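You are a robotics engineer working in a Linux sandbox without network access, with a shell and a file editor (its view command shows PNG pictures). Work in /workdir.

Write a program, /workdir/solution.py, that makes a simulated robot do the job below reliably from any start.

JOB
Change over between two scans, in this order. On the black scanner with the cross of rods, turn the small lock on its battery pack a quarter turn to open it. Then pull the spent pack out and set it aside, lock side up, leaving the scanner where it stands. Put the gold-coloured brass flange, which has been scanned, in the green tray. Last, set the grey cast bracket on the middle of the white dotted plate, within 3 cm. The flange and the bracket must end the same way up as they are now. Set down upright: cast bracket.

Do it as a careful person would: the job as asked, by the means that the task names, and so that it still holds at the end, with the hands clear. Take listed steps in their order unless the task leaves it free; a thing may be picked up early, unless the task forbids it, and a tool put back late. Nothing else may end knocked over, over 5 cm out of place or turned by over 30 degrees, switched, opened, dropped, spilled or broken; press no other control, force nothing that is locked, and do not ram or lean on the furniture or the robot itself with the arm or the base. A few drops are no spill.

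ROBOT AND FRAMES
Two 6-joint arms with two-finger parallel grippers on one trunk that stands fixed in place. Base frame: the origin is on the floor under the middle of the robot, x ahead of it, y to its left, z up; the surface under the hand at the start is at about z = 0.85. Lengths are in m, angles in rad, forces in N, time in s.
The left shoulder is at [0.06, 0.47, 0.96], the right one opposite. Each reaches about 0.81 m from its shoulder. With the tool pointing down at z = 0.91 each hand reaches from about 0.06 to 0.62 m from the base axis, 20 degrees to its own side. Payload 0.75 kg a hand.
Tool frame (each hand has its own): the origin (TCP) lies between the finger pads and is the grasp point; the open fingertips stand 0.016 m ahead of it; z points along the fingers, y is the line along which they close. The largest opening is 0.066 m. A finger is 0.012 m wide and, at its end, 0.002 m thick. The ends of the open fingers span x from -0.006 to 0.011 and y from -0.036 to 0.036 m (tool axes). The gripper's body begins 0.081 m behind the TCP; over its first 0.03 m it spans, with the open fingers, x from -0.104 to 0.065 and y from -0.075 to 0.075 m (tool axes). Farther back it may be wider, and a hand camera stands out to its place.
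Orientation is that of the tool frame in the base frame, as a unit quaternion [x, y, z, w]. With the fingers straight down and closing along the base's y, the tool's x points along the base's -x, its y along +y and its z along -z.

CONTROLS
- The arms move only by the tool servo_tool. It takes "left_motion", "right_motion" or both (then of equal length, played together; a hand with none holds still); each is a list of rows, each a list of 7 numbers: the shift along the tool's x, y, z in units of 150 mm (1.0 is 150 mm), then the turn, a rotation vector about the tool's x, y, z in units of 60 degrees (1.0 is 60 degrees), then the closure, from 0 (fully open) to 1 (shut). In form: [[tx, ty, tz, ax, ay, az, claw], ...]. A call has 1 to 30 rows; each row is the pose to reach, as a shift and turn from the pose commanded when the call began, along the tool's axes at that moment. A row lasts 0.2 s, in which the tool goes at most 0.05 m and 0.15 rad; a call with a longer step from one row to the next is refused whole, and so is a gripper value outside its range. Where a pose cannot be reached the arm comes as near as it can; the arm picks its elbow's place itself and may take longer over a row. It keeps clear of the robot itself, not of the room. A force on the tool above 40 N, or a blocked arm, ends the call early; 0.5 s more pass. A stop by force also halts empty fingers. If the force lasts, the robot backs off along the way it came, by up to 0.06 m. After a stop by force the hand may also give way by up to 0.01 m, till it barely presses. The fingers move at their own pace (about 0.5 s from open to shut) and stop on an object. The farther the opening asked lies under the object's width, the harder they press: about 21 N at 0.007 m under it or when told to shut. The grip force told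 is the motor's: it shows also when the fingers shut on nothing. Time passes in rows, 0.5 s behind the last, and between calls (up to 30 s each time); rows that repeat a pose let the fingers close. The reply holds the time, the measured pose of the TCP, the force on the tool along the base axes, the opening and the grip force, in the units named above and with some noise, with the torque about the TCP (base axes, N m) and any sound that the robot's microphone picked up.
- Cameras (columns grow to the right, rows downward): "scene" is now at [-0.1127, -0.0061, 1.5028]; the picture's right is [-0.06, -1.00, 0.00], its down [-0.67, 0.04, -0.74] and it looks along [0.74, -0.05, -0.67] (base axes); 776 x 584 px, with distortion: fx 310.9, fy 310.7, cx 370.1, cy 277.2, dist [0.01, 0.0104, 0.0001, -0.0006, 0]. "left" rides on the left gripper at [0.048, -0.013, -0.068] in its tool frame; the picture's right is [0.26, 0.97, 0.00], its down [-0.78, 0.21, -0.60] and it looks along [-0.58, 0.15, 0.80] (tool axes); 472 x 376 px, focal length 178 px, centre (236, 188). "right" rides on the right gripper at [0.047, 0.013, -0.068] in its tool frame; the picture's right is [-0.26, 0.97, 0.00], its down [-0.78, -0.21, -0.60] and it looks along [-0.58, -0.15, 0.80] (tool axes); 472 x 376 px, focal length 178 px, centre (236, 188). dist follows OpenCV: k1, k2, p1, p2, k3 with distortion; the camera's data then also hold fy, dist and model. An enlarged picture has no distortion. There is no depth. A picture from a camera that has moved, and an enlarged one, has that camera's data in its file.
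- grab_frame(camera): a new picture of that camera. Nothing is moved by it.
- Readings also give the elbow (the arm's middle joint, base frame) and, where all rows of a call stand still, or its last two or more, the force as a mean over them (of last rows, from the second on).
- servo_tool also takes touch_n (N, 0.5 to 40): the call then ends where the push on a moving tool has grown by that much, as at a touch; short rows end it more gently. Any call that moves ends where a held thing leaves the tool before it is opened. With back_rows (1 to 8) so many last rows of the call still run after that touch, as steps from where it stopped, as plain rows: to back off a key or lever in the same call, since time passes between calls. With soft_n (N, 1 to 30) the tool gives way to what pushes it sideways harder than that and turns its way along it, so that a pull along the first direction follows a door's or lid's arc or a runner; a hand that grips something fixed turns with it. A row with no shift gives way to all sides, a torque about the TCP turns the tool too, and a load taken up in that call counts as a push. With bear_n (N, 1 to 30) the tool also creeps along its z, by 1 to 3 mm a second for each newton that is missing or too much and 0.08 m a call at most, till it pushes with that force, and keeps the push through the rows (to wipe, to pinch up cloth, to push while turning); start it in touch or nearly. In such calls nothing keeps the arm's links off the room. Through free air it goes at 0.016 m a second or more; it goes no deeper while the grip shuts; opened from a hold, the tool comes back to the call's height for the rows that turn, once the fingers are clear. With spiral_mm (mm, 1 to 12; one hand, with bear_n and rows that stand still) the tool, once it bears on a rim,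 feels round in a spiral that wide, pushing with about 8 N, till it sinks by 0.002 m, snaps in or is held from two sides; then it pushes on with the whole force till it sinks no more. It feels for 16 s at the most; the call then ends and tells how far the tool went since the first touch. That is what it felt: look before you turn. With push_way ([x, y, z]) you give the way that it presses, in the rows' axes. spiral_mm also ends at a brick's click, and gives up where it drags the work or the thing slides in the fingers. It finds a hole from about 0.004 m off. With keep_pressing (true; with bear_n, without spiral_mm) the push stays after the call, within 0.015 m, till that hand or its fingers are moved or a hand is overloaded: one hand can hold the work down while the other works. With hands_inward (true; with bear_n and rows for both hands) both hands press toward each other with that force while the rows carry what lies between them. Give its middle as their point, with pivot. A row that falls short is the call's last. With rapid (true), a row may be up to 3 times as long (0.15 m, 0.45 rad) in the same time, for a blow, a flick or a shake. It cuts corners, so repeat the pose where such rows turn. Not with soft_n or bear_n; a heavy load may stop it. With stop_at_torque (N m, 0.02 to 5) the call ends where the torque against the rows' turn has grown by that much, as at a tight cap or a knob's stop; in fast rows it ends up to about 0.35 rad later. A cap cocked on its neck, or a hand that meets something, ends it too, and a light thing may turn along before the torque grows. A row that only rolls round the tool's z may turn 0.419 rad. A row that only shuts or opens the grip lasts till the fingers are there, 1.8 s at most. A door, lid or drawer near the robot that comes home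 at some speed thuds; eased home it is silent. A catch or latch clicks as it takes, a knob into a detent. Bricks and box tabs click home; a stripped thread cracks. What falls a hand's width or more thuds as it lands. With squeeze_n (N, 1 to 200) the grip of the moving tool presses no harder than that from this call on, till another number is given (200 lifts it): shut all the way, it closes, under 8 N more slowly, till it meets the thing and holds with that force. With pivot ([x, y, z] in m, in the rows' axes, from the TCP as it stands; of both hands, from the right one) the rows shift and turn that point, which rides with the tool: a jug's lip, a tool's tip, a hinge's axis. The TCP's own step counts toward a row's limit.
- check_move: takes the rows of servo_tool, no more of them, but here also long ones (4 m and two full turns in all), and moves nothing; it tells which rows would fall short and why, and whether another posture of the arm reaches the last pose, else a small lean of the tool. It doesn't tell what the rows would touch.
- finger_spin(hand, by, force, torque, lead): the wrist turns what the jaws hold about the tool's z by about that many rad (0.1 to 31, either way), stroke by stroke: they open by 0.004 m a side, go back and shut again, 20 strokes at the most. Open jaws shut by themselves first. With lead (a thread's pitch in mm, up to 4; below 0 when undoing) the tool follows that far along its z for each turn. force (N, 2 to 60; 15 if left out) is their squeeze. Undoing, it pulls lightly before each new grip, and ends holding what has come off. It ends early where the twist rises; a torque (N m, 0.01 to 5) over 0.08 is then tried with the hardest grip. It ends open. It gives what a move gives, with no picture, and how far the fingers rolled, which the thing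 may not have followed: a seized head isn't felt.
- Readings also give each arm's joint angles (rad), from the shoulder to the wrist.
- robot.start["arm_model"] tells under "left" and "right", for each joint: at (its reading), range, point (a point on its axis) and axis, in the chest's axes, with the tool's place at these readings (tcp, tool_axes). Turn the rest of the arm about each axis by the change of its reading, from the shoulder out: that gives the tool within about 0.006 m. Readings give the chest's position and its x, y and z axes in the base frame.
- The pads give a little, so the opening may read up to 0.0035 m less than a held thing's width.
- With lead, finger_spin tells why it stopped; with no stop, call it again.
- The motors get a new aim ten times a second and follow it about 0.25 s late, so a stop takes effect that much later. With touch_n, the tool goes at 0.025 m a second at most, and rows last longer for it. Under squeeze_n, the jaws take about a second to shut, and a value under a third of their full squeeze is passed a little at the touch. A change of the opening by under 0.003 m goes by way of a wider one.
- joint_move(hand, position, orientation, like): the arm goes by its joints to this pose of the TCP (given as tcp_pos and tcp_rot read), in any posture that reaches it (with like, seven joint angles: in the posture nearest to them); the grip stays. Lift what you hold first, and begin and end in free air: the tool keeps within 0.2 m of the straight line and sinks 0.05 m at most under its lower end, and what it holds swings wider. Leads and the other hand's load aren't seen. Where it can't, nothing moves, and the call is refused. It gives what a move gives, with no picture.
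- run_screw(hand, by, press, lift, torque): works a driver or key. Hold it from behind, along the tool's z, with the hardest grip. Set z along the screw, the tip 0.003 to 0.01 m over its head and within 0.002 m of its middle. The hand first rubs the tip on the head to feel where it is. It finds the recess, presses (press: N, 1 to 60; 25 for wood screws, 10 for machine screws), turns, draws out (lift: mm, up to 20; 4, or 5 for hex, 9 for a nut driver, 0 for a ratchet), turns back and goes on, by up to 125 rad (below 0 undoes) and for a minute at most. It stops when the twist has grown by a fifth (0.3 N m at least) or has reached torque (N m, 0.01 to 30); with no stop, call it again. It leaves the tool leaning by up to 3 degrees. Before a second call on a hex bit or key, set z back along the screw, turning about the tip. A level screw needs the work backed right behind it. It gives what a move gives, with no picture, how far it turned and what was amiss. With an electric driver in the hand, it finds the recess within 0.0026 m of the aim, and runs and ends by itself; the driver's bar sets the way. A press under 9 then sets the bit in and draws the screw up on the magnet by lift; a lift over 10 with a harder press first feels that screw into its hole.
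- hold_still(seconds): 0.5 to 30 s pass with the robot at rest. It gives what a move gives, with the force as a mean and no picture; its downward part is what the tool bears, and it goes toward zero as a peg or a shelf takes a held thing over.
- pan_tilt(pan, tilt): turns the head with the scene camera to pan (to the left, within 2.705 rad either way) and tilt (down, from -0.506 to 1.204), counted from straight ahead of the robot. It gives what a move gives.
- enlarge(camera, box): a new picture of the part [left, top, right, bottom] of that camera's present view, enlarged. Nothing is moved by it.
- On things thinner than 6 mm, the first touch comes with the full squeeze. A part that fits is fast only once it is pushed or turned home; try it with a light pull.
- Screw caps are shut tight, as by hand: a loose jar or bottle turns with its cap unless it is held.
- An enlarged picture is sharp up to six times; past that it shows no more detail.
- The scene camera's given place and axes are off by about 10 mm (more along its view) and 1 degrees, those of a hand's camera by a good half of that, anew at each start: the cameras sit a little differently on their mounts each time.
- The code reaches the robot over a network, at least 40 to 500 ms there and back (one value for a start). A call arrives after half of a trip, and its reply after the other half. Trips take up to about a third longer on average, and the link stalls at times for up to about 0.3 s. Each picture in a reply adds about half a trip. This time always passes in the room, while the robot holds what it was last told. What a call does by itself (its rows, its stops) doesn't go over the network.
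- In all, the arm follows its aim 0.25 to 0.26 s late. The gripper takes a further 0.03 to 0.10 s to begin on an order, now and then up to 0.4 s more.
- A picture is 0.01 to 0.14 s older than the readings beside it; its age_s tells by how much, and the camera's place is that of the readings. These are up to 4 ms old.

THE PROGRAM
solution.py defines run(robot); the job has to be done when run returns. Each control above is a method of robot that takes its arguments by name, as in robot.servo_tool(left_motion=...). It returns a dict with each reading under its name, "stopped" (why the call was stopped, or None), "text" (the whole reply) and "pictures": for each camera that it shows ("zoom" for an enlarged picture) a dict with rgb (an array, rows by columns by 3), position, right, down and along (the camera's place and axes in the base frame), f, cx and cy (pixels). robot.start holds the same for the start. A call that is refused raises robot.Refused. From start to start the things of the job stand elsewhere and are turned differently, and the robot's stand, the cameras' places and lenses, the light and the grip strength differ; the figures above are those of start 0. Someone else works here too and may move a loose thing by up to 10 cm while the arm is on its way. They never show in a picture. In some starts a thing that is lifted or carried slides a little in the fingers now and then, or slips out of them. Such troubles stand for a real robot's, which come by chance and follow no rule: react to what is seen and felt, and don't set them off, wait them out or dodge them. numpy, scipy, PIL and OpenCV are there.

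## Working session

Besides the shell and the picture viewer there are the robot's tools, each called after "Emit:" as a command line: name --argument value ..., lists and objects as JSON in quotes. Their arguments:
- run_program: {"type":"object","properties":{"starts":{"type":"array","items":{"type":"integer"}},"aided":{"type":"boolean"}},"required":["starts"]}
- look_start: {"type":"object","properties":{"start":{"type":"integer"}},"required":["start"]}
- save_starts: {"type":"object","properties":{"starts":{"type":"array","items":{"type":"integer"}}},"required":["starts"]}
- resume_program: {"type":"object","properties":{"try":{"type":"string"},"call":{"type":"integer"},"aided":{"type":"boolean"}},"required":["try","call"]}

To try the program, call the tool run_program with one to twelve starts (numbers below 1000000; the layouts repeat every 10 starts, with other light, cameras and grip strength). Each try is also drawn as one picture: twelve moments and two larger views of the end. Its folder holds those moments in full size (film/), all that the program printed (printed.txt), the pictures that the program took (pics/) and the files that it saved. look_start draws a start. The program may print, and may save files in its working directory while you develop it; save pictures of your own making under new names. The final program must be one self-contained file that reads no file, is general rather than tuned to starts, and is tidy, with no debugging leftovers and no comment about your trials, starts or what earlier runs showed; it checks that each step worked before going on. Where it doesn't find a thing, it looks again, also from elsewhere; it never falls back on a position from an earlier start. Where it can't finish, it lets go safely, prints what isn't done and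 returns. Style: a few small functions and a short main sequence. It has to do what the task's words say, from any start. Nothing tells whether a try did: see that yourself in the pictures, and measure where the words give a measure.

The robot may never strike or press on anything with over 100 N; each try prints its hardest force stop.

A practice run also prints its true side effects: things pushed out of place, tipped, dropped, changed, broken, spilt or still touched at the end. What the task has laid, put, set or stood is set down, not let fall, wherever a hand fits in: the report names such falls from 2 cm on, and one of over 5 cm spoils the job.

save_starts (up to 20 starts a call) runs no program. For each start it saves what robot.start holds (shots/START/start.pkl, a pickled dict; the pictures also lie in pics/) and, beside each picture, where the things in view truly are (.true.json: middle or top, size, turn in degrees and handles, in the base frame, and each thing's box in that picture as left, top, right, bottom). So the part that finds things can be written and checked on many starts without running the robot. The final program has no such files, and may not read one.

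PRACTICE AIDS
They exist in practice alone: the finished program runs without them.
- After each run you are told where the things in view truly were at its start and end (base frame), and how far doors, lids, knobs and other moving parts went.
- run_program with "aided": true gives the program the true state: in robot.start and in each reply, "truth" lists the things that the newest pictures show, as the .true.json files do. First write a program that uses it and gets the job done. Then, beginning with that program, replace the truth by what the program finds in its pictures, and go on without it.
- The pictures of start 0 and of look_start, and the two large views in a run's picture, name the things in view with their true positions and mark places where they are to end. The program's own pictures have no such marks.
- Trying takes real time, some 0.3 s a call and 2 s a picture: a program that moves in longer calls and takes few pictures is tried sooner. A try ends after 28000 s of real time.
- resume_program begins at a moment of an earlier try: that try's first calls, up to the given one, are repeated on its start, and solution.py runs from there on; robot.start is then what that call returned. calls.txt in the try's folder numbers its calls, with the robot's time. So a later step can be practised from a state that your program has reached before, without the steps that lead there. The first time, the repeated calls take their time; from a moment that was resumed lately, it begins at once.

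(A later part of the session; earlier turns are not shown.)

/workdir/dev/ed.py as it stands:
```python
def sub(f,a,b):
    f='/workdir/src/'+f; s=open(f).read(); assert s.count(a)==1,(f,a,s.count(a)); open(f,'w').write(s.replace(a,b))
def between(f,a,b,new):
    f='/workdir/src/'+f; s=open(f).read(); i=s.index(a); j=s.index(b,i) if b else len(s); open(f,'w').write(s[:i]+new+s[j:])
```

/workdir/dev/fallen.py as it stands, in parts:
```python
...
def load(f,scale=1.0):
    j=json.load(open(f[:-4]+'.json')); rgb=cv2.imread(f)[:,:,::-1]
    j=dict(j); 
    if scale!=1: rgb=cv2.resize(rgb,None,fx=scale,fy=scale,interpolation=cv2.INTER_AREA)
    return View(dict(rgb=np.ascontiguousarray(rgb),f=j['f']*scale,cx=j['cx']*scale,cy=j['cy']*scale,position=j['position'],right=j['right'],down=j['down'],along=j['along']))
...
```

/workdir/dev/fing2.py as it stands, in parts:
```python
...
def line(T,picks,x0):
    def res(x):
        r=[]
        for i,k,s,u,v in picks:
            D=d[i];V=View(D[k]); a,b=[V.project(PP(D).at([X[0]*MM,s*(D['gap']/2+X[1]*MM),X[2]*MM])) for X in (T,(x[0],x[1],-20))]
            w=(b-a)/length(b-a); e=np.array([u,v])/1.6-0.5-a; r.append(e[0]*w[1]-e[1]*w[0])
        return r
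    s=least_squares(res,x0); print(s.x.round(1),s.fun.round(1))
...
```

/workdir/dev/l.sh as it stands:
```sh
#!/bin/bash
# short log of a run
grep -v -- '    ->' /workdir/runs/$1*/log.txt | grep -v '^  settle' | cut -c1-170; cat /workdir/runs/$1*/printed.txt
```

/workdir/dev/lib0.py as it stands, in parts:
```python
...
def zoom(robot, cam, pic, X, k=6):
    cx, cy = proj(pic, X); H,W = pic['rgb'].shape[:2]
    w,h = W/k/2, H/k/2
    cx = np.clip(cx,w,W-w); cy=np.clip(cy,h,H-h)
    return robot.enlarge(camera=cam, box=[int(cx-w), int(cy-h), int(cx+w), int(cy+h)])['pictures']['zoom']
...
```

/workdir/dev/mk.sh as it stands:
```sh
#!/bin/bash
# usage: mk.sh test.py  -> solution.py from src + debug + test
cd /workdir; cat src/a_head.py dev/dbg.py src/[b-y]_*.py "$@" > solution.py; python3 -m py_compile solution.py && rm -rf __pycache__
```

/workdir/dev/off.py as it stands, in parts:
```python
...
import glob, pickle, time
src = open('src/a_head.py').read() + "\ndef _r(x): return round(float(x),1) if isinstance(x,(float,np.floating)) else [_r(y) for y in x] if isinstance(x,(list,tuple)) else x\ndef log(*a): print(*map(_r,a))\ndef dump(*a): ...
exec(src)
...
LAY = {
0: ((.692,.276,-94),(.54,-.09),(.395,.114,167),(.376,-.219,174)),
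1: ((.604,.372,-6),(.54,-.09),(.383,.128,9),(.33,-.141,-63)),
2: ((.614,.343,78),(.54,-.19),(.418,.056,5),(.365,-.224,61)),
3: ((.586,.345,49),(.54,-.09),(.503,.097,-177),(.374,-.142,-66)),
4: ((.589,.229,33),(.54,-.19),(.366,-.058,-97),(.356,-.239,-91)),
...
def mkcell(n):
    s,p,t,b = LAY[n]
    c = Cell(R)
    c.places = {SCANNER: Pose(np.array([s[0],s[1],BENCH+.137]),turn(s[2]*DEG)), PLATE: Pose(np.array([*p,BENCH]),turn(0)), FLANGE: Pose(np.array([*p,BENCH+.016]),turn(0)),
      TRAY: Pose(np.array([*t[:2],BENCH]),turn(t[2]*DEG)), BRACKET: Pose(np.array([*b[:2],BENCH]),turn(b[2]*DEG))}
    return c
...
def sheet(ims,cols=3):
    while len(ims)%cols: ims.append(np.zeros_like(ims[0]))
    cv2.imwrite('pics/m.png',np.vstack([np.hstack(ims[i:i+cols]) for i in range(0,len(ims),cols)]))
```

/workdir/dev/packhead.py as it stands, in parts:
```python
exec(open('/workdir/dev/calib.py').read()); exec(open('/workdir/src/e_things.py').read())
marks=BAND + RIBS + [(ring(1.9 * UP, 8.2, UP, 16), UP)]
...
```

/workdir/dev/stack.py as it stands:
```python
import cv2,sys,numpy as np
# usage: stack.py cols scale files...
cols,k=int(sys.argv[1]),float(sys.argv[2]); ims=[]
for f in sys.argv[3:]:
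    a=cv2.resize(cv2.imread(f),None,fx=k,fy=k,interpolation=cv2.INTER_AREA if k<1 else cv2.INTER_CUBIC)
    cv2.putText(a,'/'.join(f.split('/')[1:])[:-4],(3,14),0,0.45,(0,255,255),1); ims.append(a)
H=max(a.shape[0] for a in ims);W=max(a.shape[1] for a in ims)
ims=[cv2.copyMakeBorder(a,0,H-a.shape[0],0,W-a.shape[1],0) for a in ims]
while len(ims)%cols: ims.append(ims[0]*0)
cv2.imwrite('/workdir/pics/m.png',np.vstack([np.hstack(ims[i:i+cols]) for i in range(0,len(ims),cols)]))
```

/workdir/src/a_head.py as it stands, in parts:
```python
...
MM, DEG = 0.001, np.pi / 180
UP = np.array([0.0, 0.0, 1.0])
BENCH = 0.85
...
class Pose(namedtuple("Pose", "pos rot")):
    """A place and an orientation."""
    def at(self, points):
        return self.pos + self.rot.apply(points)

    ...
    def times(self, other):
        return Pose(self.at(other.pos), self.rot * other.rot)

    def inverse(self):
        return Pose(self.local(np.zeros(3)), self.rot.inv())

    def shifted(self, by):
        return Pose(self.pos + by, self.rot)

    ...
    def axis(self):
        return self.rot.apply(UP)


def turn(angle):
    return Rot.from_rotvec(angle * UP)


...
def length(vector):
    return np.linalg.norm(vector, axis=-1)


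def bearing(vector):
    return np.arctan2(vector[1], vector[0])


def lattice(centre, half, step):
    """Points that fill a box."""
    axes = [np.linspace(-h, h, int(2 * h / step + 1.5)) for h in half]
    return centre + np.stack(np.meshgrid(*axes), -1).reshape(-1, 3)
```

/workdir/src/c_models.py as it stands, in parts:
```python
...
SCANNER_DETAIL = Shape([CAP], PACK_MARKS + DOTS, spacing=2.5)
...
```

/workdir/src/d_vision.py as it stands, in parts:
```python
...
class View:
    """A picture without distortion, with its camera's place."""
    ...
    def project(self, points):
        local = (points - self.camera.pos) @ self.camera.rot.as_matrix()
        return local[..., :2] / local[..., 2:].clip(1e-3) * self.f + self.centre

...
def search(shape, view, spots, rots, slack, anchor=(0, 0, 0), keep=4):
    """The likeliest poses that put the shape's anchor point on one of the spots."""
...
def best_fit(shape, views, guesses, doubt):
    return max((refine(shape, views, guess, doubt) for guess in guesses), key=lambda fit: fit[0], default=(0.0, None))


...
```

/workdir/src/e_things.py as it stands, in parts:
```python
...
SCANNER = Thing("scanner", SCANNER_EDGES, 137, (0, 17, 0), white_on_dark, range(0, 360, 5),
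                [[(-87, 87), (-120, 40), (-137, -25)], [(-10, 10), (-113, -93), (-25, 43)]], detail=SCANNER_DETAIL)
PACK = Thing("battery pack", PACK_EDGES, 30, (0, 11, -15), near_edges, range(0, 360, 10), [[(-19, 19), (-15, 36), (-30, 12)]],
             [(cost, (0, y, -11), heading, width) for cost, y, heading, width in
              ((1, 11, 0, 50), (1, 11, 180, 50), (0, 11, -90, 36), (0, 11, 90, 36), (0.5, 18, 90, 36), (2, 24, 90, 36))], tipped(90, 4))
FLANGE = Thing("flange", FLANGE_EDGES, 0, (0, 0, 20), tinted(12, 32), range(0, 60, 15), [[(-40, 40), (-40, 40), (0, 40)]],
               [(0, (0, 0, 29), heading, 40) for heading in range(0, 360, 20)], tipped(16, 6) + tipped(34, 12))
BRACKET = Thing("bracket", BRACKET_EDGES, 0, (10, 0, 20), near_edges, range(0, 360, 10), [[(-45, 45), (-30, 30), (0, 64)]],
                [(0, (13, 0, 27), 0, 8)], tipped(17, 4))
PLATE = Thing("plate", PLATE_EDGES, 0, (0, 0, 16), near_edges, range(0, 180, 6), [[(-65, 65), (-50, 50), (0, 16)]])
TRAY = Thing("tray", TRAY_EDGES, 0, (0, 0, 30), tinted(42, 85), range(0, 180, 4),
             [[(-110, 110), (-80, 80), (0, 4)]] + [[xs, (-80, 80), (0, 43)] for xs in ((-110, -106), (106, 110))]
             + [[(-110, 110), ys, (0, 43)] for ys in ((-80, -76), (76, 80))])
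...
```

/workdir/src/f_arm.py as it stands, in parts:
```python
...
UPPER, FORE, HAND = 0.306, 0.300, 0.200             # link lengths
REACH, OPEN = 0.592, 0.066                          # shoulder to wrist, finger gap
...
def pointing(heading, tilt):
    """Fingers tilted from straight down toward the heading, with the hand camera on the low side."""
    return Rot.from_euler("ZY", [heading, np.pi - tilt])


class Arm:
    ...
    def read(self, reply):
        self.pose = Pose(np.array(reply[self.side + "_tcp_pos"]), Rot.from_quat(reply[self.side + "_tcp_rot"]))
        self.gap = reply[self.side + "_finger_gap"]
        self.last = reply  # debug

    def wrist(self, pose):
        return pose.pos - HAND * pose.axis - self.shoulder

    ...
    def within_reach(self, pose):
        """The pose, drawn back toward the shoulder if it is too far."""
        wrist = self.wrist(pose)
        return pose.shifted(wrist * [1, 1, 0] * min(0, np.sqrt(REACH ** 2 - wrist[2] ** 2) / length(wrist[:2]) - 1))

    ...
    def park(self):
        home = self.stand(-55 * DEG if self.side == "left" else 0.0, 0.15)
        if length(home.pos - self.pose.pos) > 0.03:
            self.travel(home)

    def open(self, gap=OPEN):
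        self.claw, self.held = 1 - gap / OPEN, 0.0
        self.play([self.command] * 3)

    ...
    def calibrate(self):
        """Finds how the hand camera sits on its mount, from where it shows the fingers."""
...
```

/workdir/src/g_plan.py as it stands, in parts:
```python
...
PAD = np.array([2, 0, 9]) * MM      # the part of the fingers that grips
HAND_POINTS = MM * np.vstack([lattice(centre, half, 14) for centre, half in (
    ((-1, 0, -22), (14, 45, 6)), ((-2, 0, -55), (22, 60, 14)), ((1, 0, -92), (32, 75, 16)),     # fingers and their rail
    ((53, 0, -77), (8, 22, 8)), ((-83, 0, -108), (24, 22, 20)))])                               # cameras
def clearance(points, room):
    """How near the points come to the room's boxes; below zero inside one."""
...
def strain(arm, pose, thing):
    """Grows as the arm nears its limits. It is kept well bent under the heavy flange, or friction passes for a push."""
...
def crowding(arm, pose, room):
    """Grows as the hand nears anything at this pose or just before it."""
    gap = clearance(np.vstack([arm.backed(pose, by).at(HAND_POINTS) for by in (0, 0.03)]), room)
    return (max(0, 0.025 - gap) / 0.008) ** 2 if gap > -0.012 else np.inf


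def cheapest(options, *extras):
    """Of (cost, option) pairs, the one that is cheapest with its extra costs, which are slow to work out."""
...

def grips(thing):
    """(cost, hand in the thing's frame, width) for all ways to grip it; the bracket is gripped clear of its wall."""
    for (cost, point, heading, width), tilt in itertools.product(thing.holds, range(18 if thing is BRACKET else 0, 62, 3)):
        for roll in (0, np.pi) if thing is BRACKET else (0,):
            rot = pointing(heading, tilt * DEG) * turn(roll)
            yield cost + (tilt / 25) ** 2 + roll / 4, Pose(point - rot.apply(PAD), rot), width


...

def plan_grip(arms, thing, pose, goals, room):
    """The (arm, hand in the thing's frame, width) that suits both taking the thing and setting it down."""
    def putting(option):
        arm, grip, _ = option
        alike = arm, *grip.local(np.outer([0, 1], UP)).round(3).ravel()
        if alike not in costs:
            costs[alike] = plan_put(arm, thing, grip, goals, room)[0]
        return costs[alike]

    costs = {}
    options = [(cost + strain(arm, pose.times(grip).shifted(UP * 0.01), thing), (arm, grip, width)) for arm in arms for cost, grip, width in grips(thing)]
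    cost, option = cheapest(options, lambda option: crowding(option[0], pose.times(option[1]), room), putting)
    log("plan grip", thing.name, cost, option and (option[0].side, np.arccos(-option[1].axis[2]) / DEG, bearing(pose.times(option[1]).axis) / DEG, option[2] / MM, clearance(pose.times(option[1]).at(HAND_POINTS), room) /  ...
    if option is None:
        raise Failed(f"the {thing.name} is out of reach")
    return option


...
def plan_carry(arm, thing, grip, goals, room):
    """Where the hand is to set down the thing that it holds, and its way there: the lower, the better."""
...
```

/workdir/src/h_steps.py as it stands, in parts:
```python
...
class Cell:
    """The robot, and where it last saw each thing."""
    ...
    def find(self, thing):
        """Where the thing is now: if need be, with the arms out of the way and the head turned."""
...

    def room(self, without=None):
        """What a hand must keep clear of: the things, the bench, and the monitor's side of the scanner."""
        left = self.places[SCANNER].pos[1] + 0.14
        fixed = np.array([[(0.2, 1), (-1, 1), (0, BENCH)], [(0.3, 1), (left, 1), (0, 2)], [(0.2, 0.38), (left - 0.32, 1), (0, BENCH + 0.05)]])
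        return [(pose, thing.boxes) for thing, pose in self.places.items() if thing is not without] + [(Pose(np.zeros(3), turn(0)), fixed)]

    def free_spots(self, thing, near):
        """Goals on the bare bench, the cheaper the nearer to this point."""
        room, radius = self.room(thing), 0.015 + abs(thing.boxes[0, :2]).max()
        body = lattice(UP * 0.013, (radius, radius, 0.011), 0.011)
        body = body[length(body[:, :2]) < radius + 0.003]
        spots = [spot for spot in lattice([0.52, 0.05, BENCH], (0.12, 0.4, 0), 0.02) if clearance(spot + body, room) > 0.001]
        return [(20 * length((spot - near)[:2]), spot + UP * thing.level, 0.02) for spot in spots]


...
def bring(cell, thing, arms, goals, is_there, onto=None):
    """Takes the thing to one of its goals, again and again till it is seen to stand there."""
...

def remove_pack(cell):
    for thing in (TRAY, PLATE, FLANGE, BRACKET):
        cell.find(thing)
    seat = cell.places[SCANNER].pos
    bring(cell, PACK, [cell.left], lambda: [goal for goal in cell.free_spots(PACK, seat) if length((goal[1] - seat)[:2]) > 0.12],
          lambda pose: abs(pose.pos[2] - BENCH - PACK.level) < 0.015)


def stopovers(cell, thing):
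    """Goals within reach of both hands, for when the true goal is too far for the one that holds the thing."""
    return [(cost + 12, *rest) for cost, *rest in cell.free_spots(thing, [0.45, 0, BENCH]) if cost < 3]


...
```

View /workdir/runs/032_start90/film.png

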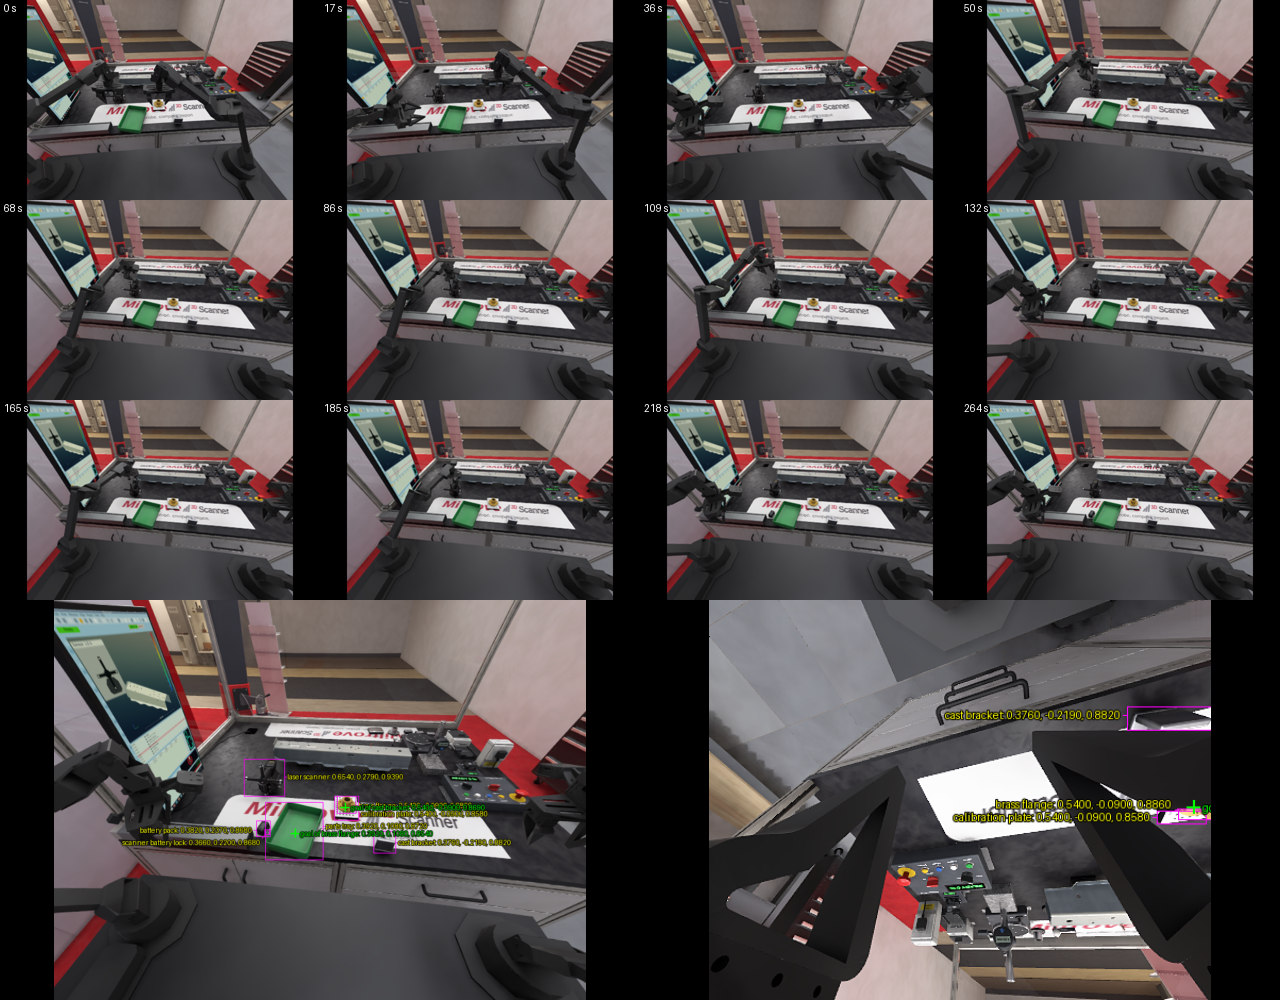

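```bash
cd /workdir && cat dev/s.py; for s in 84:flange 88:bracket 106:bracket; do n=${s%:*}; echo "## $n"; dev/l.sh 032_start$n/ 2>/dev/null | grep -E "${s#*:}|plate|tray|=====" | sed -n "/===== .*${s#*:}/,/===== .*zzz/p" | head -24 | cut -c1-140; done
```

```text
# compact summary of runs: python3 dev/s.py 024
import sys,glob,re
for d in sorted(glob.glob('runs/%s_*'%sys.argv[1])):
    try: L=open(d+'/log.txt').read().split('\n')
    except Exception: continue
    print('##',d[5:],open(d+'/printed.txt').read().strip()[:100])
    print('   wing',[ (l.split()[1],l.split()[2]) for l in L if l.startswith('  wing')], 'hand min',min([float(re.search(r' (0\.\d+) \[',l).group(1)) for l in L if l.startswith('  hand') and re.search(r' (0\.\d+) \[',l)] or [0]), 'takes',[l.split(' [')[0][6:10] for l in L if l.startswith('carry')])
    for l in L:
        if l.startswith(('STOP','SLIP','  too wide','MOVED')): print('   ',re.sub(r'stopped in row|the commanded.*?\[','[',l)[:170])
## 84
## 88
## 106
```

```bash
cd /workdir && for s in 84:flange 88:bracket 106:bracket 96:flange; do n=${s%:*}; echo "## $n"; grep -v -E -- '    ->|settle|lowered' runs/032_start$n/log.txt | sed -n "/===== .*${s#*:}/,\$p" | sed -n '/gripped/,$p' | head -13 | cut -c1-140; done
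```

```text
## 84
   gripped t 194.5 pos [ 537.9 -186.5  904.1] F [5.1, 6.0, 9.5] gap 39.5 32.7
   lifted t 196.3 pos [ 533.8 -189.5  909.5] F [-2.1, 0.9, -12.8] gap 38.4 29.4
carry flange 1.3 [359.4 -67.2 854. ] rise 60.0 clear 28.49
  carried [ 1.3 -0.4  6. ]
  head tray 0.38 [347.3 -65.1 866.7] 83.28 tilt 0.65
  head tray 0.52 [352.6 -52.3 860.3] 83.55 tilt 0.76
  head tray 0.37 [328.8 -49.7 859.9] 83.68 tilt 0.38
  head tray 0.34 [365.1 -19.4 854.4] 173.64 tilt 0.47
carry flange 0.0 [360.3 -53.4 854. ] rise 66.01 clear 28.47
  carried [-0.3 -1.6  5.3]
  head tray 0.53 [353.1 -52.4 860.1] 83.54 tilt 0.53
   opened t 217.7 pos [360.8 -47.9 890.9] F [4.3, 4.2, 4.3] gap 65.7 0.1
  hand flange 0.81 [366.6 -51.3 851.6] 38.82 lean [ 2.9  3.  -0. ] off [ 3.2  8.3 -2.5]
## 88
   gripped t 265.4 pos [ 340.2 -326.5  882.9] F [1.2, -0.1, 5.8] gap 7.6 27.7
   lifted t 267.3 pos [ 336.6 -327.8  898.1] F [2.9, 2.3, -13.9] gap 7.6 27.6
carry bracket 0.76 [ 542.2 -199.6  866. ] rise 20.0 clear 48.54
  carried [-1.1 -2.  -0.8]
  head plate 0.16 [ 542.1 -201.1  849.3] -1.47 tilt 1.4
  head plate 0.54 [ 524.3 -190.7  853.7] -0.24 tilt 0.88
  head plate 0.42 [ 523.6 -190.5  854.5] 179.82 tilt 0.98
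  head plate 0.42 [ 536.4 -190.3  854.9] -0.06 tilt 0.28
carry bracket 0.02 [ 528.  -191.8  866. ] rise 20.0 clear 48.54
  carried [ 1.4 -0.7 -4.6]
  head plate 0.47 [ 525.1 -190.9  853. ] -0.22 tilt 0.81
  head plate 0.47 [ 524.7 -190.7  853.4] -0.22 tilt 0.79
  head plate 0.4 [ 525.2 -190.8  853.4] 179.9 tilt 0.61
## 106
   gripped t 309.5 pos [ 440.1 -240.9  888.7] F [-9.4, -3.7, 4.1] gap 7.7 32.4
   lifted t 311.3 pos [ 436.9 -242.   897.5] F [-0.4, 0.6, -12.8] gap 7.7 32.4
carry bracket 0.95 [ 584.4 -135.2  866. ] rise 20.0 clear 45.64
  carried [-1.2 -1.3  7.1]
  head plate 0.38 [ 594.5 -141.2  841.3] 0.2 tilt 2.25
  head plate 0.53 [ 586.8 -138.6  859.7] -0.12 tilt 0.25
  head plate 0.4 [ 572.4 -137.9  863.5] -179.78 tilt 2.08
  head plate 0.34 [ 568.6 -152.9  865.1] 90.25 tilt 2.5
carry bracket 0.47 [ 597.5 -140.9  866. ] rise 27.12 clear 45.64
  carried [0.1 1.2 0.3]
  head plate 0.57 [ 587.5 -138.7  859.1] -0.1 tilt 0.2
   opened t 338.5 pos [ 609.2 -134.1  903.7] F [-0.4, 0.6, 1.1] gap 66.0 0.0
  hand bracket 0.64 [ 602.  -136.4  867.2] 32.46 lean [-2.9 -1.   0. ] off [8.7 5.9 1.6]
## 96
   gripped t 188.6 pos [ 589.  -141.5  905.7] F [-1.9, 0.0, 5.9] gap 39.4 32.8
   lifted t 190.3 pos [ 585.6 -144.   908.2] F [-4.4, -2.9, -12.6] gap 38.6 30.5
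carry flange 12.92 [440.  10. 850.] rise 40.0 clear 43.21
  carried [0.2 0.  7.8]
  head tray 0.6 [628.3  73.1 846.5] 143.02 tilt 0.61
   opened t 206.8 pos [441.4  10.2 892.2] F [4.5, 6.2, -2.5] gap 66.1 0.1
  hand flange 0.68 [440.2  16.1 850.4] 6.11 lean [-2.1 -3.4  0. ] off [ 4.2  0.8 -0.3]
  head tray 0.72 [628.2  73.1 846.6] 142.96 tilt 0.61
  head flange 0.78 [444.3   9.4 851.7] 9.98 tilt 0.87
plan grip flange 5.6 ['left', 42.0, -50.02, 40.0, 30.89, 467.93]
  head flange 0.68 [444.1   9.4 851.8] 9.97 tilt 0.9
  hand flange 0.74 [444.9  13.6 854.8] 12.12 lean [ 3.3 -2.   0. ] off [-1.2 10.7 -0.7]
  head mount [ 1.  -0.1  0.4]
```

```bash
cd /workdir && cp -r src dev/src_032 && python3 - <<'E'
exec(open('dev/ed.py').read())
between('g_plan.py','def grips(thing):','def plan_grip(','''def grips(thing, fallen):
    """(cost, hand in the thing's frame, width) for all ways to grip it; the bracket is gripped clear of its wall."""
    tilts = range(30, 115, 6) if fallen else range(18 if thing is BRACKET else 0, 62, 3)
    rolls = (0, np.pi) if fallen or thing is BRACKET else (0,)
    for (cost, point, heading, width), tilt, roll in itertools.product(thing.holds, tilts, rolls):
        rot = pointing(heading, tilt * DEG) * turn(roll)
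        yield cost + (min(tilt, 60) / 25) ** 2 + roll / 4, Pose(point - rot.apply(PAD), rot), width


def stances(arm, grip, goal):
    """The thing's poses at a goal: that is a pose itself, or else a point to stand on, turned as suits the arm."""
    if isinstance(goal, Pose):
        return [goal]
    ahead = bearing(goal - arm.shoulder) - bearing(grip.rot.apply([-0.01, 0, 1]))
    return [Pose(goal, turn(ahead + aside * DEG)) for aside in (-40, -20, 0, 20, 40) if length(goal - arm.shoulder) < REACH + 0.8 * HAND]


def plan_put(arm, thing, grip, goals, room, *extras):
    """(cost, hand) for setting a thing, gripped like this, down at the best of the (cost, goal, headroom) given."""
    options = [(cost + strain(arm, pose.times(grip).shifted(UP * headroom), thing), pose.times(grip))
               for cost, goal, headroom in goals for pose in stances(arm, grip, goal)]
    return cheapest(options, lambda put: crowding(arm, put, room), *extras)


''')
sub('g_plan.py','for cost, grip, width in grips(thing)]','for cost, grip, width in grips(thing, pose.axis[2] < 0.5)]')
E
cat > dev/mc.py <<'E'
exec(open('dev/off.py').read())
import sys
_log=log
def log(*a): pass
rng=np.random.default_rng(int(sys.argv[1]))
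def attempt(c,g):
    try:
        pose=c.places[PACK]; room=c.room(PACK)
        arm,grip,w=plan_grip([c.left],PACK,pose,g,room)
        arm.pose=arm.within_reach(pose.times(grip).shifted(UP*0.018))
        put,way=plan_carry(arm,PACK,grip,g,room)
        return put.times(grip.inverse()),(round(np.arccos(-grip.axis[2])/DEG),round(clearance(pose.times(grip).at(HAND_POINTS),room)/MM),round(clearance(put.at(HAND_POINTS),room)/MM),round(max(length(arm.wrist(p)) for p in way)/MM))
    except Failed as e: return None,str(e)
for yaw in range(0,360,30):
    c=mkcell(int(sys.argv[1])); seat=c.places[SCANNER].pos
    g=[x for x in c.free_spots(PACK, seat) if length((x[1]-seat)[:2])>0.12]
    spot=np.array([float(sys.argv[2]),float(sys.argv[3]),0])
    for face in (0,1):
        rot=turn(yaw*DEG)*Rot.from_euler('y',90*DEG)*turn(face*90*DEG)
        mid=spot+UP*(BENCH+(0.018,0.025)[face])
        c.places[PACK]=Pose(mid-rot.apply(PACK.anchor),rot); t=time.time()
        p,info=attempt(c,g)
        print(yaw,face,info,'%.0fs'%(time.time()-t),end=' | ')
    print()
E
(timeout 560 python3 dev/mc.py 2 0.48 0.27 > /tmp/a.txt &) ; timeout 560 python3 dev/mc.py 7 0.58 0.16 > /tmp/b.txt; sleep 5; cat /tmp/a.txt; echo; cat /tmp/b.txt
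```

```text
0 0 the battery pack is out of reach 1s | 0 1 the battery pack is out of reach 1s | 
30 0 the battery pack is out of reach 1s | 30 1 the battery pack is out of reach 1s | 
60 0 the battery pack is out of reach 0s | 60 1 the battery pack is out of reach 0s | 
90 0 (48, 13, 27, 592) 1s | 90 1 (30, 12, 31, 592) 1s | 
120 0 (48, 17, 27, 591) 2s | 120 1 (48, 24, 27, 588) 2s | 
150 0 (42, 26, 18, 572) 2s | 150 1 (42, 33, 18, 574) 2s | 
180 0 (48, 17, 27, 591) 3s | 180 1 (48, 24, 27, 588) 2s | 
210 0 (42, 9, 18, 592) 3s | 210 1 (36, 8, 29, 592) 3s | 
240 0 the battery pack is out of reach 0s | 240 1 the battery pack is out of reach 0s | 
270 0 the battery pack is out of reach 1s | 270 1 the battery pack is out of reach 1s | 
300 0 the battery pack is out of reach 1s | 300 1 the battery pack is out of reach 1s | 
330 0 the battery pack is out of reach 0s | 330 1 the battery pack is out of reach 0s | 
```

```bash
cd /workdir && sleep 45; cat /tmp/a.txt; pgrep -fa mc.py
```

```text
7395 timeout 560 python3 dev/mc.py 2 0.48 0.27
```

```bash
cd /workdir && sleep 120; cat /tmp/a.txt; pgrep -fa mc.py
```

```text
0 0 the battery pack is out of reach 4s | 0 1 the battery pack is out of reach 4s | 
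30 0 the battery pack is out of reach 3s | 30 1 the battery pack is out of reach 3s | 
60 0 the battery pack is out of reach 3s | 60 1 the battery pack is out of reach 2s | 
90 0 (36, 14, 18, 515) 1s | 90 1 (30, 13, 20, 516) 1s | 
120 0 (42, 2, 16, 468) 4s | 120 1 (42, 9, 17, 472) 4s | 
150 0 (48, -2, 3, 482) 3s | 150 1 (48, 2, 3, 463) 3s | 
180 0 (66, 12, -3, 489) 6s | 180 1 (60, 5, 7, 491) 4s | 
210 0 (66, 12, -3, 479) 6s | 210 1 (60, 5, 7, 489) 6s | 
240 0 (42, 2, 16, 499) 6s | 240 1 (42, 9, 17, 501) 4s | 
270 0 (36, 12, 21, 564) 2s | 270 1 (36, 12, 21, 565) 3s | 
300 0 (60, -7, 7, 579) 6s | 300 1 (60, -7, 7, 573) 6s | 
330 0 the battery pack is out of reach 2s | 330 1 the battery pack is out of reach 2s | 
```

```bash
cd /workdir && ls runs/032_start90/film | tail -4; ls runs/032_start90/*.jpg | tail -4; tail -5 runs/032_start90/calls.txt; grep -n -B1 -A3 SLIPPED runs/032_start90/log.txt | cut -c1-80; ls runs/032_start90/pics | tail -24 | tr '\n' ' '
```

```text
08_165s.png
09_185s.png
10_218s.png
11_264s.png
runs/032_start90/d22_head_battery_pack.jpg
runs/032_start90/d23_head_battery_pack.jpg
runs/032_start90/d24_head_battery_pack.jpg
runs/032_start90/d25_head_battery_pack.jpg
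106 260.1 s enlarge
107 260.4 s enlarge
108 260.6 s enlarge
109 262.2 s servo_tool
110 263.5 s servo_tool
64-STOP stopped in row 3 (left hand): the held thing left the tool; the commande
65:SLIPPED battery pack
66-  head battery pack 0.21 [698.3 274.4 990.3] -88.67 tilt 3.92
67-    -> d19
68-  head battery pack 0.35 [672.2 319.1 886. ] 104.81 tilt 7.63
104_zoom.json 104_zoom.png 124_zoom.json 124_zoom.png 125_zoom.json 125_zoom.png 126_zoom.json 126_zoom.png 127_zoom.json 127_zoom.png 128_zoom.json 128_zoom.png 129_zoom.json 129_zoom.png 131_zoom.json 131_zoom.png 132_zoom.json 132_zoom.png 134_zoom.json 134_zoom.png 136_zoom.json 136_zoom.png 137_zoom.json 137_zoom.png 
```

```bash
cd /workdir && python3 dev/stack.py 2 0.7 runs/032_start90/pics/131_zoom.png runs/032_start90/d23_head_battery_pack.jpg; sed -n '92,104p' runs/032_start90/calls.txt | tr '\n' ';'
```

```text
92 194.9 s servo_tool;93 201.5 s servo_tool;94 206.8 s servo_tool;95 207.9 s servo_tool;96 209.5 s servo_tool;97 213.0 s servo_tool;98 213.1 s enlarge;99 213.5 s enlarge;100 215.3 s enlarge;101 217.3 s enlarge;102 217.6 s enlarge;103 217.9 s enlarge;104 218.2 s enlarge;
```

View /workdir/pics/m.png

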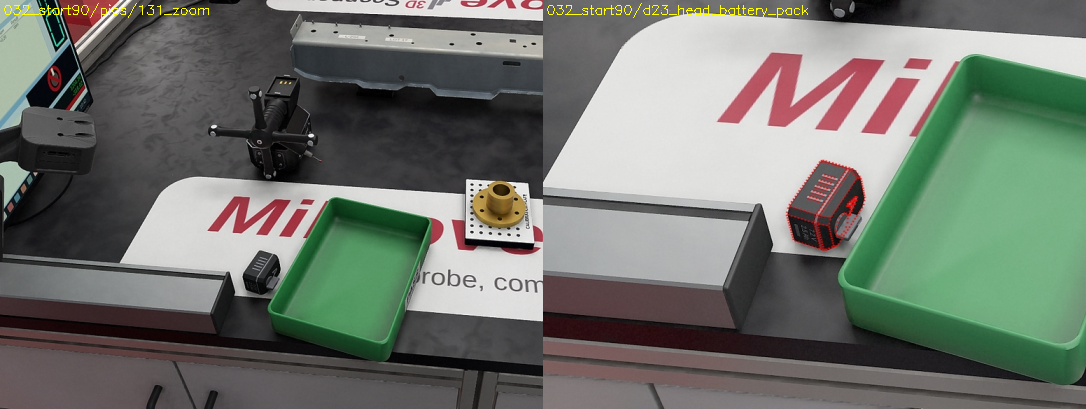

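```bash
cd /workdir && python3 - <<'E'
exec(open('dev/ed.py').read())
between('h_steps.py','    def room(self, without=None):','    def free_spots','''    def room(self, without=None):
        """What a hand must keep clear of: the things, the bench, the monitor's side of the scanner,
        and the rail along the bench's front, which ends to the left of whatever lies that far forward."""
        left = self.places[SCANNER].pos[1] + 0.14
        rail = max([left - 0.32] + [pose.pos[1] + 0.045 for pose in self.places.values() if pose.pos[0] < 0.39])
        fixed = np.array([[(0.2, 1), (-1, 1), (0, BENCH)], [(0.3, 1), (left, 1), (0, 2)], [(0.2, 0.38), (rail, 1), (0, BENCH + 0.05)]])
        return [(pose, thing.boxes) for thing, pose in self.places.items() if thing is not without] + [(Pose(np.zeros(3), turn(0)), fixed)]

''')
between('h_steps.py','def remove_pack(cell):','def stopovers','''def lying_spots(cell, spots):
    """Goals for a fallen pack that can't be stood up from where it lies: lock to one side, with room for the hand there."""
    arm, pack, room = cell.left, cell.places[PACK], cell.room(PACK)
    for (_, spot, headroom), side in itertools.product(spots, (105, -105)):
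        heading = bearing(spot - arm.shoulder) + side * DEG
        hand = Pose(np.r_[spot[:2], pack.pos[2]], pointing(heading + np.pi, 50 * DEG))
        cost = 6 + strain(arm, hand, PACK) + crowding(arm, hand, room)
        yield cost, Pose(hand.pos, turn(heading - bearing(pack.axis)) * pack.rot), headroom


def remove_pack(cell):
    def goals():
        spots = [goal for goal in cell.free_spots(PACK, seat) if length((goal[1] - seat)[:2]) > 0.12]
        return spots + (list(lying_spots(cell, spots)) if PACK in cell.places and cell.places[PACK].fallen else [])

    for thing in (TRAY, PLATE, FLANGE, BRACKET):
        cell.find(thing)
    seat = cell.places[SCANNER].pos
    bring(cell, PACK, [cell.left], goals, lambda pose: abs(pose.pos[2] - BENCH - PACK.level) < 0.015)


''')
sub('g_plan.py','grips(thing, pose.axis[2] < 0.5)','grips(thing, pose.fallen)')
sub('a_head.py','''        return self.rot.apply(UP)
''','''        return self.rot.apply(UP)

    @property
    def fallen(self):
        return self.axis[2] < 0.5
''')
E
cat > dev/mc.py <<'E'
exec(open('dev/off.py').read())
import sys
def log(*a): pass
def attempt(c,seat):
    try:
        g=[x for x in c.free_spots(PACK, seat) if length((x[1]-seat)[:2])>0.12]; g+=list(lying_spots(c,g))
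        pose=c.places[PACK]; room=c.room(PACK)
        arm,grip,w=plan_grip([c.left],PACK,pose,g,room)
        arm.pose=arm.within_reach(pose.times(grip).shifted(UP*0.018))
        put,way=plan_carry(arm,PACK,grip,g,room); c.places[PACK]=p=put.times(grip.inverse())
        return ('lay' if p.fallen else 'UP'),(round(np.arccos(-grip.axis[2])/DEG),round(clearance(pose.times(grip).at(HAND_POINTS),room)/MM),round(clearance(put.at(HAND_POINTS),room)/MM),round(max(length(arm.wrist(p)) for p in way)/MM))
    except Failed as e: return 'FAIL',str(e)[:9]
for yaw in range(0,360,45):
    c=mkcell(int(sys.argv[1])); seat=c.places[SCANNER].pos
    spot=np.array([float(sys.argv[2]),float(sys.argv[3]),0]); face=yaw//45%2
    rot=turn(yaw*DEG)*Rot.from_euler('y',90*DEG)*turn(face*90*DEG)
    c.places[PACK]=Pose(spot+UP*(BENCH+(0.018,0.025)[face])-rot.apply(PACK.anchor),rot); t=time.time()
    out=[]
    for k in range(3):
        out+=attempt(c,seat)
        if out[-2]!='lay': break
    print(yaw,face,*out,'%.0fs'%(time.time()-t),flush=True)
E
(timeout 500 python3 dev/mc.py 2 0.48 0.27 > /tmp/a.txt; timeout 200 python3 dev/mc.py 0 0.382 0.237 >> /tmp/a.txt) & timeout 500 python3 dev/mc.py 7 0.58 0.16 > /tmp/b.txt; timeout 200 python3 dev/mc.py 4 0.52 0.17 >> /tmp/b.txt; wait; cat /tmp/a.txt; echo; cat /tmp/b.txt
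```

```text
0 0 lay (102, 21, 18, 463) UP (36, 15, 21, 510) 11s
45 1 lay (102, 32, 24, 484) UP (36, 21, 21, 511) 12s
90 0 UP (36, 14, 18, 515) 2s
135 1 lay (78, 28, 25, 453) UP (36, 18, 21, 510) 14s
180 0 lay (78, 39, 22, 505) UP (36, 16, 21, 511) 12s
225 1 UP (42, 4, 17, 488) 5s
270 0 UP (36, 12, 21, 564) 3s
315 1 lay (108, 28, 23, 475) UP (30, 13, 20, 501) 10s
0 0 UP (42, -1, 28, 545) 3s
45 1 lay (90, 0, 29, 491) UP (36, 18, 20, 592) 11s
90 0 lay (90, -7, 19, 470) UP (36, 10, 22, 580) 8s
135 1 lay (60, 8, 27, 457) UP (36, 22, 22, 590) 8s
180 0 UP (42, -4, 22, 448) 6s
225 1 UP (42, -2, 22, 467) 5s
270 0 lay (102, 12, 23, 490) UP (36, 13, 22, 584) 8s
315 1 lay (90, 0, 29, 491) UP (36, 18, 20, 592) 6s

0 0 lay (114, 36, 36, 552) UP (36, 16, 23, 550) 8s
45 1 FAIL the batte 0s
90 0 UP (48, 13, 27, 592) 2s
135 1 UP (48, 24, 27, 583) 4s
180 0 UP (48, 17, 27, 591) 4s
225 1 UP (30, 4, 32, 592) 1s
270 0 lay (114, 16, 36, 581) UP (36, 16, 23, 550) 9s
315 1 lay (114, 40, 32, 544) UP (36, 23, 29, 548) 6s
0 0 FAIL the batte 0s
45 1 lay (114, -10, 4, 566) UP (30, 8, 9, 592) 3s
90 0 FAIL the batte 0s
135 1 FAIL the batte 0s
180 0 UP (30, -5, 10, 592) 4s
225 1 UP (30, 7, 9, 592) 4s
270 0 FAIL the batte 0s
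315 1 FAIL the batte 0s
```

```bash
cd /workdir && cat > dev/sb.py <<'E'
exec(open('dev/off.py').read())
import json
from PIL import Image
def pic(f):
    d=json.load(open(f[:-4]+'.json')); d['rgb']=np.array(Image.open(f).convert('RGB')); return d
B=eval(__import__('sys').argv[1])
ims=[]
for run,n in (('032_start81',1),('032_start84',4),('032_start90',0),('032_start85',5),('032_start88',8),('032_start96',6)):
    fs=sorted(glob.glob('runs/%s/pics/*zoom.png'%run))
    s=LAY[n][0]; g=Pose(np.array([s[0],s[1],.987]),turn(s[2]*DEG))
    for f in fs:
        p=pic(f)
        if p['f']>1500: break
    v=View(p); gs=search(SCANNER.edges,v,lattice(g.pos,(.03,.03,0),.002),[g.rot],3); m,g=best_fit(SCANNER.edges,[v],gs,[10*MM]*3+[DEG]*3)
    a=(255*(v.rgb[:,:,::-1]/255.)**0.5).astype(np.uint8).copy()
    for b in B:
        c=np.array(list(itertools.product(*b)))*MM; u=v.project(g.at(c)).astype(int)
        for i,j in itertools.combinations(range(8),2):
            if bin(i^j).count('1')==1: cv2.line(a,tuple(map(int,u[i])),tuple(map(int,u[j])),(0,0,255),1)
    ims.append(cv2.resize(a[100:,130:650],None,fx=.85,fy=.85))
sheet(ims)
E
python3 dev/sb.py "[[(-42,42),(-120,40),(-137,-25)],[(-87,87),(-113,-93),(-54,-34)],[(-10,10),(-113,-93),(-25,43)]]"
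```

```text
(no output)
```

View /workdir/pics/m.png

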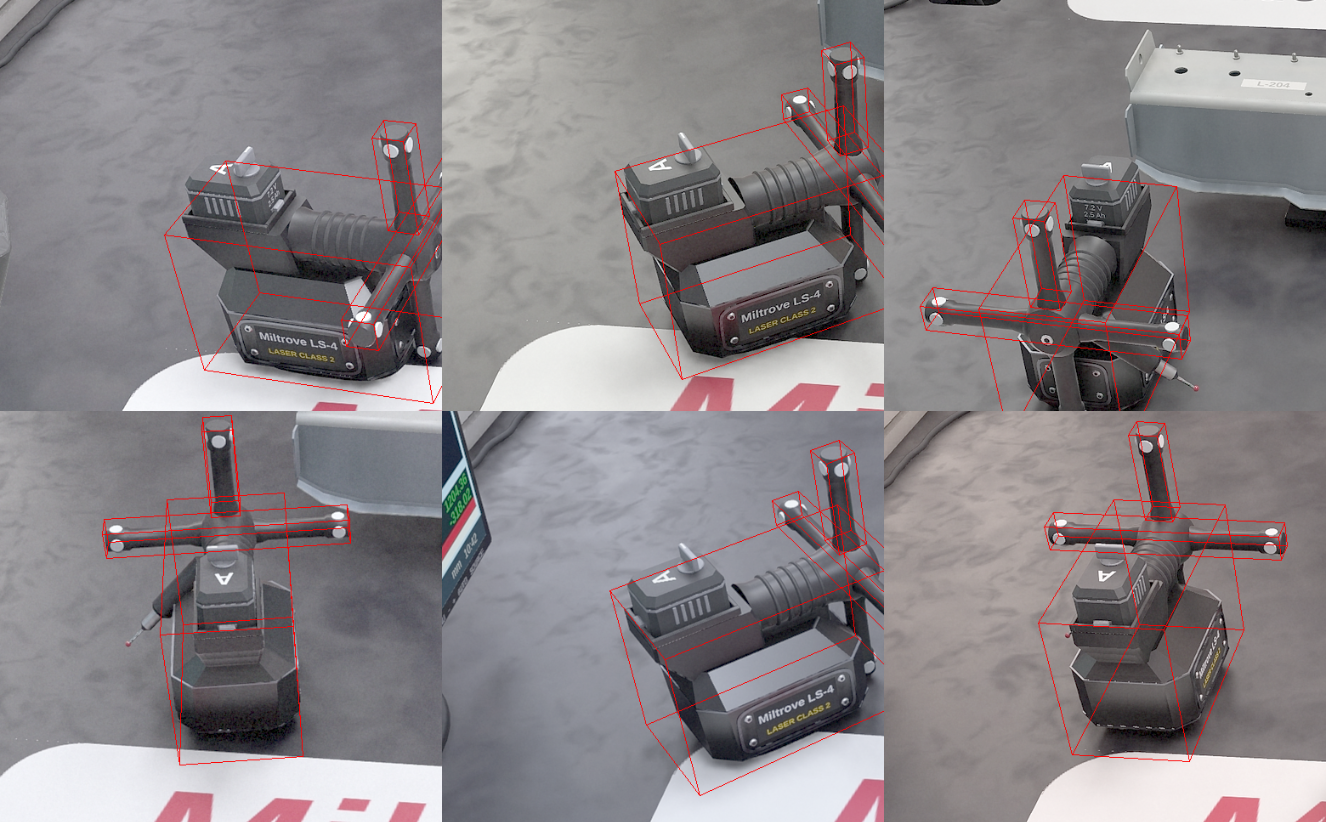

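```bash
cd /workdir && python3 - <<'E'
exec(open('dev/ed.py').read())
sub('e_things.py','[[(-87, 87), (-120, 40), (-137, -25)], [(-10, 10), (-113, -93), (-25, 43)]], detail=SCANNER_DETAIL)',
 '[[(-46, 46), (-120, 40), (-137, -25)], [(-87, 87), (-115, -50), (-137, -30)], [(-10, 10), (-113, -93), (-25, 43)]],\n                detail=SCANNER_DETAIL)')
E
timeout 200 python3 dev/mc.py 4 0.52 0.17 & timeout 500 python3 dev/t1.py 2>&1 | grep -E "carry batt" | cut -c1-150; wait
cat > dev/test_rec.py <<'E'

def run(robot):
    cell = Cell(robot); cell.head.face(0.1)
    for arm in (cell.left, cell.right): arm.park()
    cell.left.calibrate(); cell.left.park()
    for thing in (TRAY, PLATE, FLANGE, BRACKET): cell.find(thing)
    S=((.585,.346,56),(.589,.229,36),(.613,.343,82),(.617,.201,102),(.694,.276,-93))
    t=cell.places[TRAY].pos
    k=int(np.argmin([length(t[:2]-np.array(p)) for p in ((.5,.08),(.366,-.058),(.418,.056),(.375,.005),(.395,.11))]))
    x,y,a=S[k]
    cell.places[SCANNER]=cell.places[PACK]=Pose(np.array([x,y,.987]),turn(a*DEG))
    try: remove_pack(cell); print('ok')
    except Failed as e: print(e)
E
dev/mk.sh dev/test_rec.py
```

```text
0 0 lay (114, 5, 6, 504) UP (36, 8, 12, 571) 7s
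45 1 lay (114, -10, 5, 566) UP (36, 9, 12, 557) 7s
90 0 FAIL the batte 0s
135 1 UP (36, -6, 20, 592) 2s
180 0 UP (36, 16, 9, 543) 3s
225 1 UP (30, 7, 12, 571) 3s
270 0 FAIL the batte 0s
315 1 FAIL the batte 0s
carry battery pack 5.9 [500. 270. 880.] rise 195.0 clear 26.3
carry battery pack 2.8 [480. 370. 880.] rise 135.0 clear 26.2
carry battery pack 2.8 [500. 290. 880.] rise 135.0 clear 33.9
carry battery pack 2.9 [460. 370. 880.] rise 135.0 clear 24.6
carry battery pack 3.1 [480. 170. 880.] rise 135.0 clear 21.0
carry battery pack 2.9 [500. 170. 880.] rise 135.0 clear 24.7
carry battery pack 2.7 [580. 270. 880.] rise 135.0 clear 35.2
carry battery pack 2.8 [640. 130. 880.] rise 135.0 clear 22.2
carry battery pack 2.8 [460. 290. 880.] rise 135.0 clear 24.4
carry battery pack 3.1 [500. 330. 880.] rise 135.0 clear 21.7
```

Emit:
resume_program --try "032_start90" --call 97

```text
start 90: the program ran to its end; ended at 364 s after 68 calls; force stops 2, the hardest at 51 N; side effects: none; picture: runs/033_start90/film.png
truly, at the start (base frame, m): scanner battery lock middle [0.692, 0.276, 0.992], turned to 0.0 degrees (shut 0.0, open 90.0); laser scanner middle [0.652, 0.279, 0.939], turned -94.0 degrees; brass flange middle [0.54, -0.09, 0.886], turned 0.0 degrees; pass tray top [0.395, 0.114, 0.854], turned 167.0 degrees; cast bracket middle [0.376, -0.219, 0.882], turned 174.0 degrees; calibration plate middle [0.54, -0.09, 0.858], turned 0.0 degrees; parts tray middle [0.395, 0.114, 0.872], turned 167.0 degrees; battery pack middle [0.703, 0.275, 0.971], turned -94.0 degrees
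truly, at the end (base frame, m): scanner battery lock middle [0.527, 0.227, 0.885], turned to 90.0 degrees (shut 0.0, open 90.0); laser scanner middle [0.654, 0.279, 0.939], turned -93.0 degrees; brass flange middle [0.54, -0.09, 0.886], turned 0.0 degrees; pass tray top [0.394, 0.106, 0.854], turned 168.0 degrees; cast bracket middle [0.376, -0.219, 0.882], turned 174.0 degrees; calibration plate middle [0.54, -0.09, 0.858], turned 0.0 degrees; parts tray middle [0.394, 0.106, 0.872], turned 168.0 degrees
truly, parts that move: scanner battery lock turns from 0 (shut) to 90 (open) degrees: 0 at the start, 0 to 90 on the way, 90 at the end; scan button slides from 0 (shut) to 3 (open) mm: -0 at the start, -0 to -0 on the way, -0 at the end; clear button slides from 0 (shut) to 3 (open) mm: -0 at the start, -0 to -0 on the way, -0 at the end; print button slides from 0 (shut) to 3 (open) mm: -0 at the start, -0 to -0 on the way, -0 at the end; mode dial turns from -55 (shut) to 55 (open) degrees: -55 at the start, -55 to -55 on the way, -55 at the end; light button slides from 0 (shut) to 3 (open) mm: -0 at the start, -0 to -0 on the way, -0 at the end
ok
```

Emit:
resume_program --try "026_start74" --call 81

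```text
start 74: the program ran to its end; ended at 399 s after 100 calls; force stops 0; side effects: none; picture: runs/034_start74/film.png
truly, at the start (base frame, m): scanner battery lock middle [0.589, 0.229, 0.992], turned to 0.0 degrees (shut 0.0, open 90.0); laser scanner middle [0.611, 0.196, 0.939], turned 33.0 degrees; brass flange middle [0.54, -0.19, 0.886], turned 0.0 degrees; pass tray top [0.366, -0.058, 0.854], turned -97.0 degrees; cast bracket middle [0.356, -0.239, 0.882], turned -91.0 degrees; calibration plate middle [0.54, -0.19, 0.858], turned 0.0 degrees; parts tray middle [0.366, -0.058, 0.872], turned -97.0 degrees; upright monitor middle [0.54, 0.561, 1.185], turned 0.0 degrees
truly, at the end (base frame, m): scanner battery lock middle [0.504, 0.12, 0.885], turned to 90.0 degrees (shut 0.0, open 90.0); laser scanner middle [0.612, 0.198, 0.939], turned 36.0 degrees; brass flange middle [0.54, -0.19, 0.886], turned 0.0 degrees; pass tray top [0.366, -0.058, 0.854], turned -97.0 degrees; cast bracket middle [0.356, -0.239, 0.882], turned -91.0 degrees; calibration plate middle [0.54, -0.19, 0.858], turned 0.0 degrees; upright monitor middle [0.54, 0.561, 1.185], turned 0.0 degrees
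truly, parts that move: scanner battery lock turns from 0 (shut) to 90 (open) degrees: 0 at the start, 0 to 90 on the way, 90 at the end
ok
```

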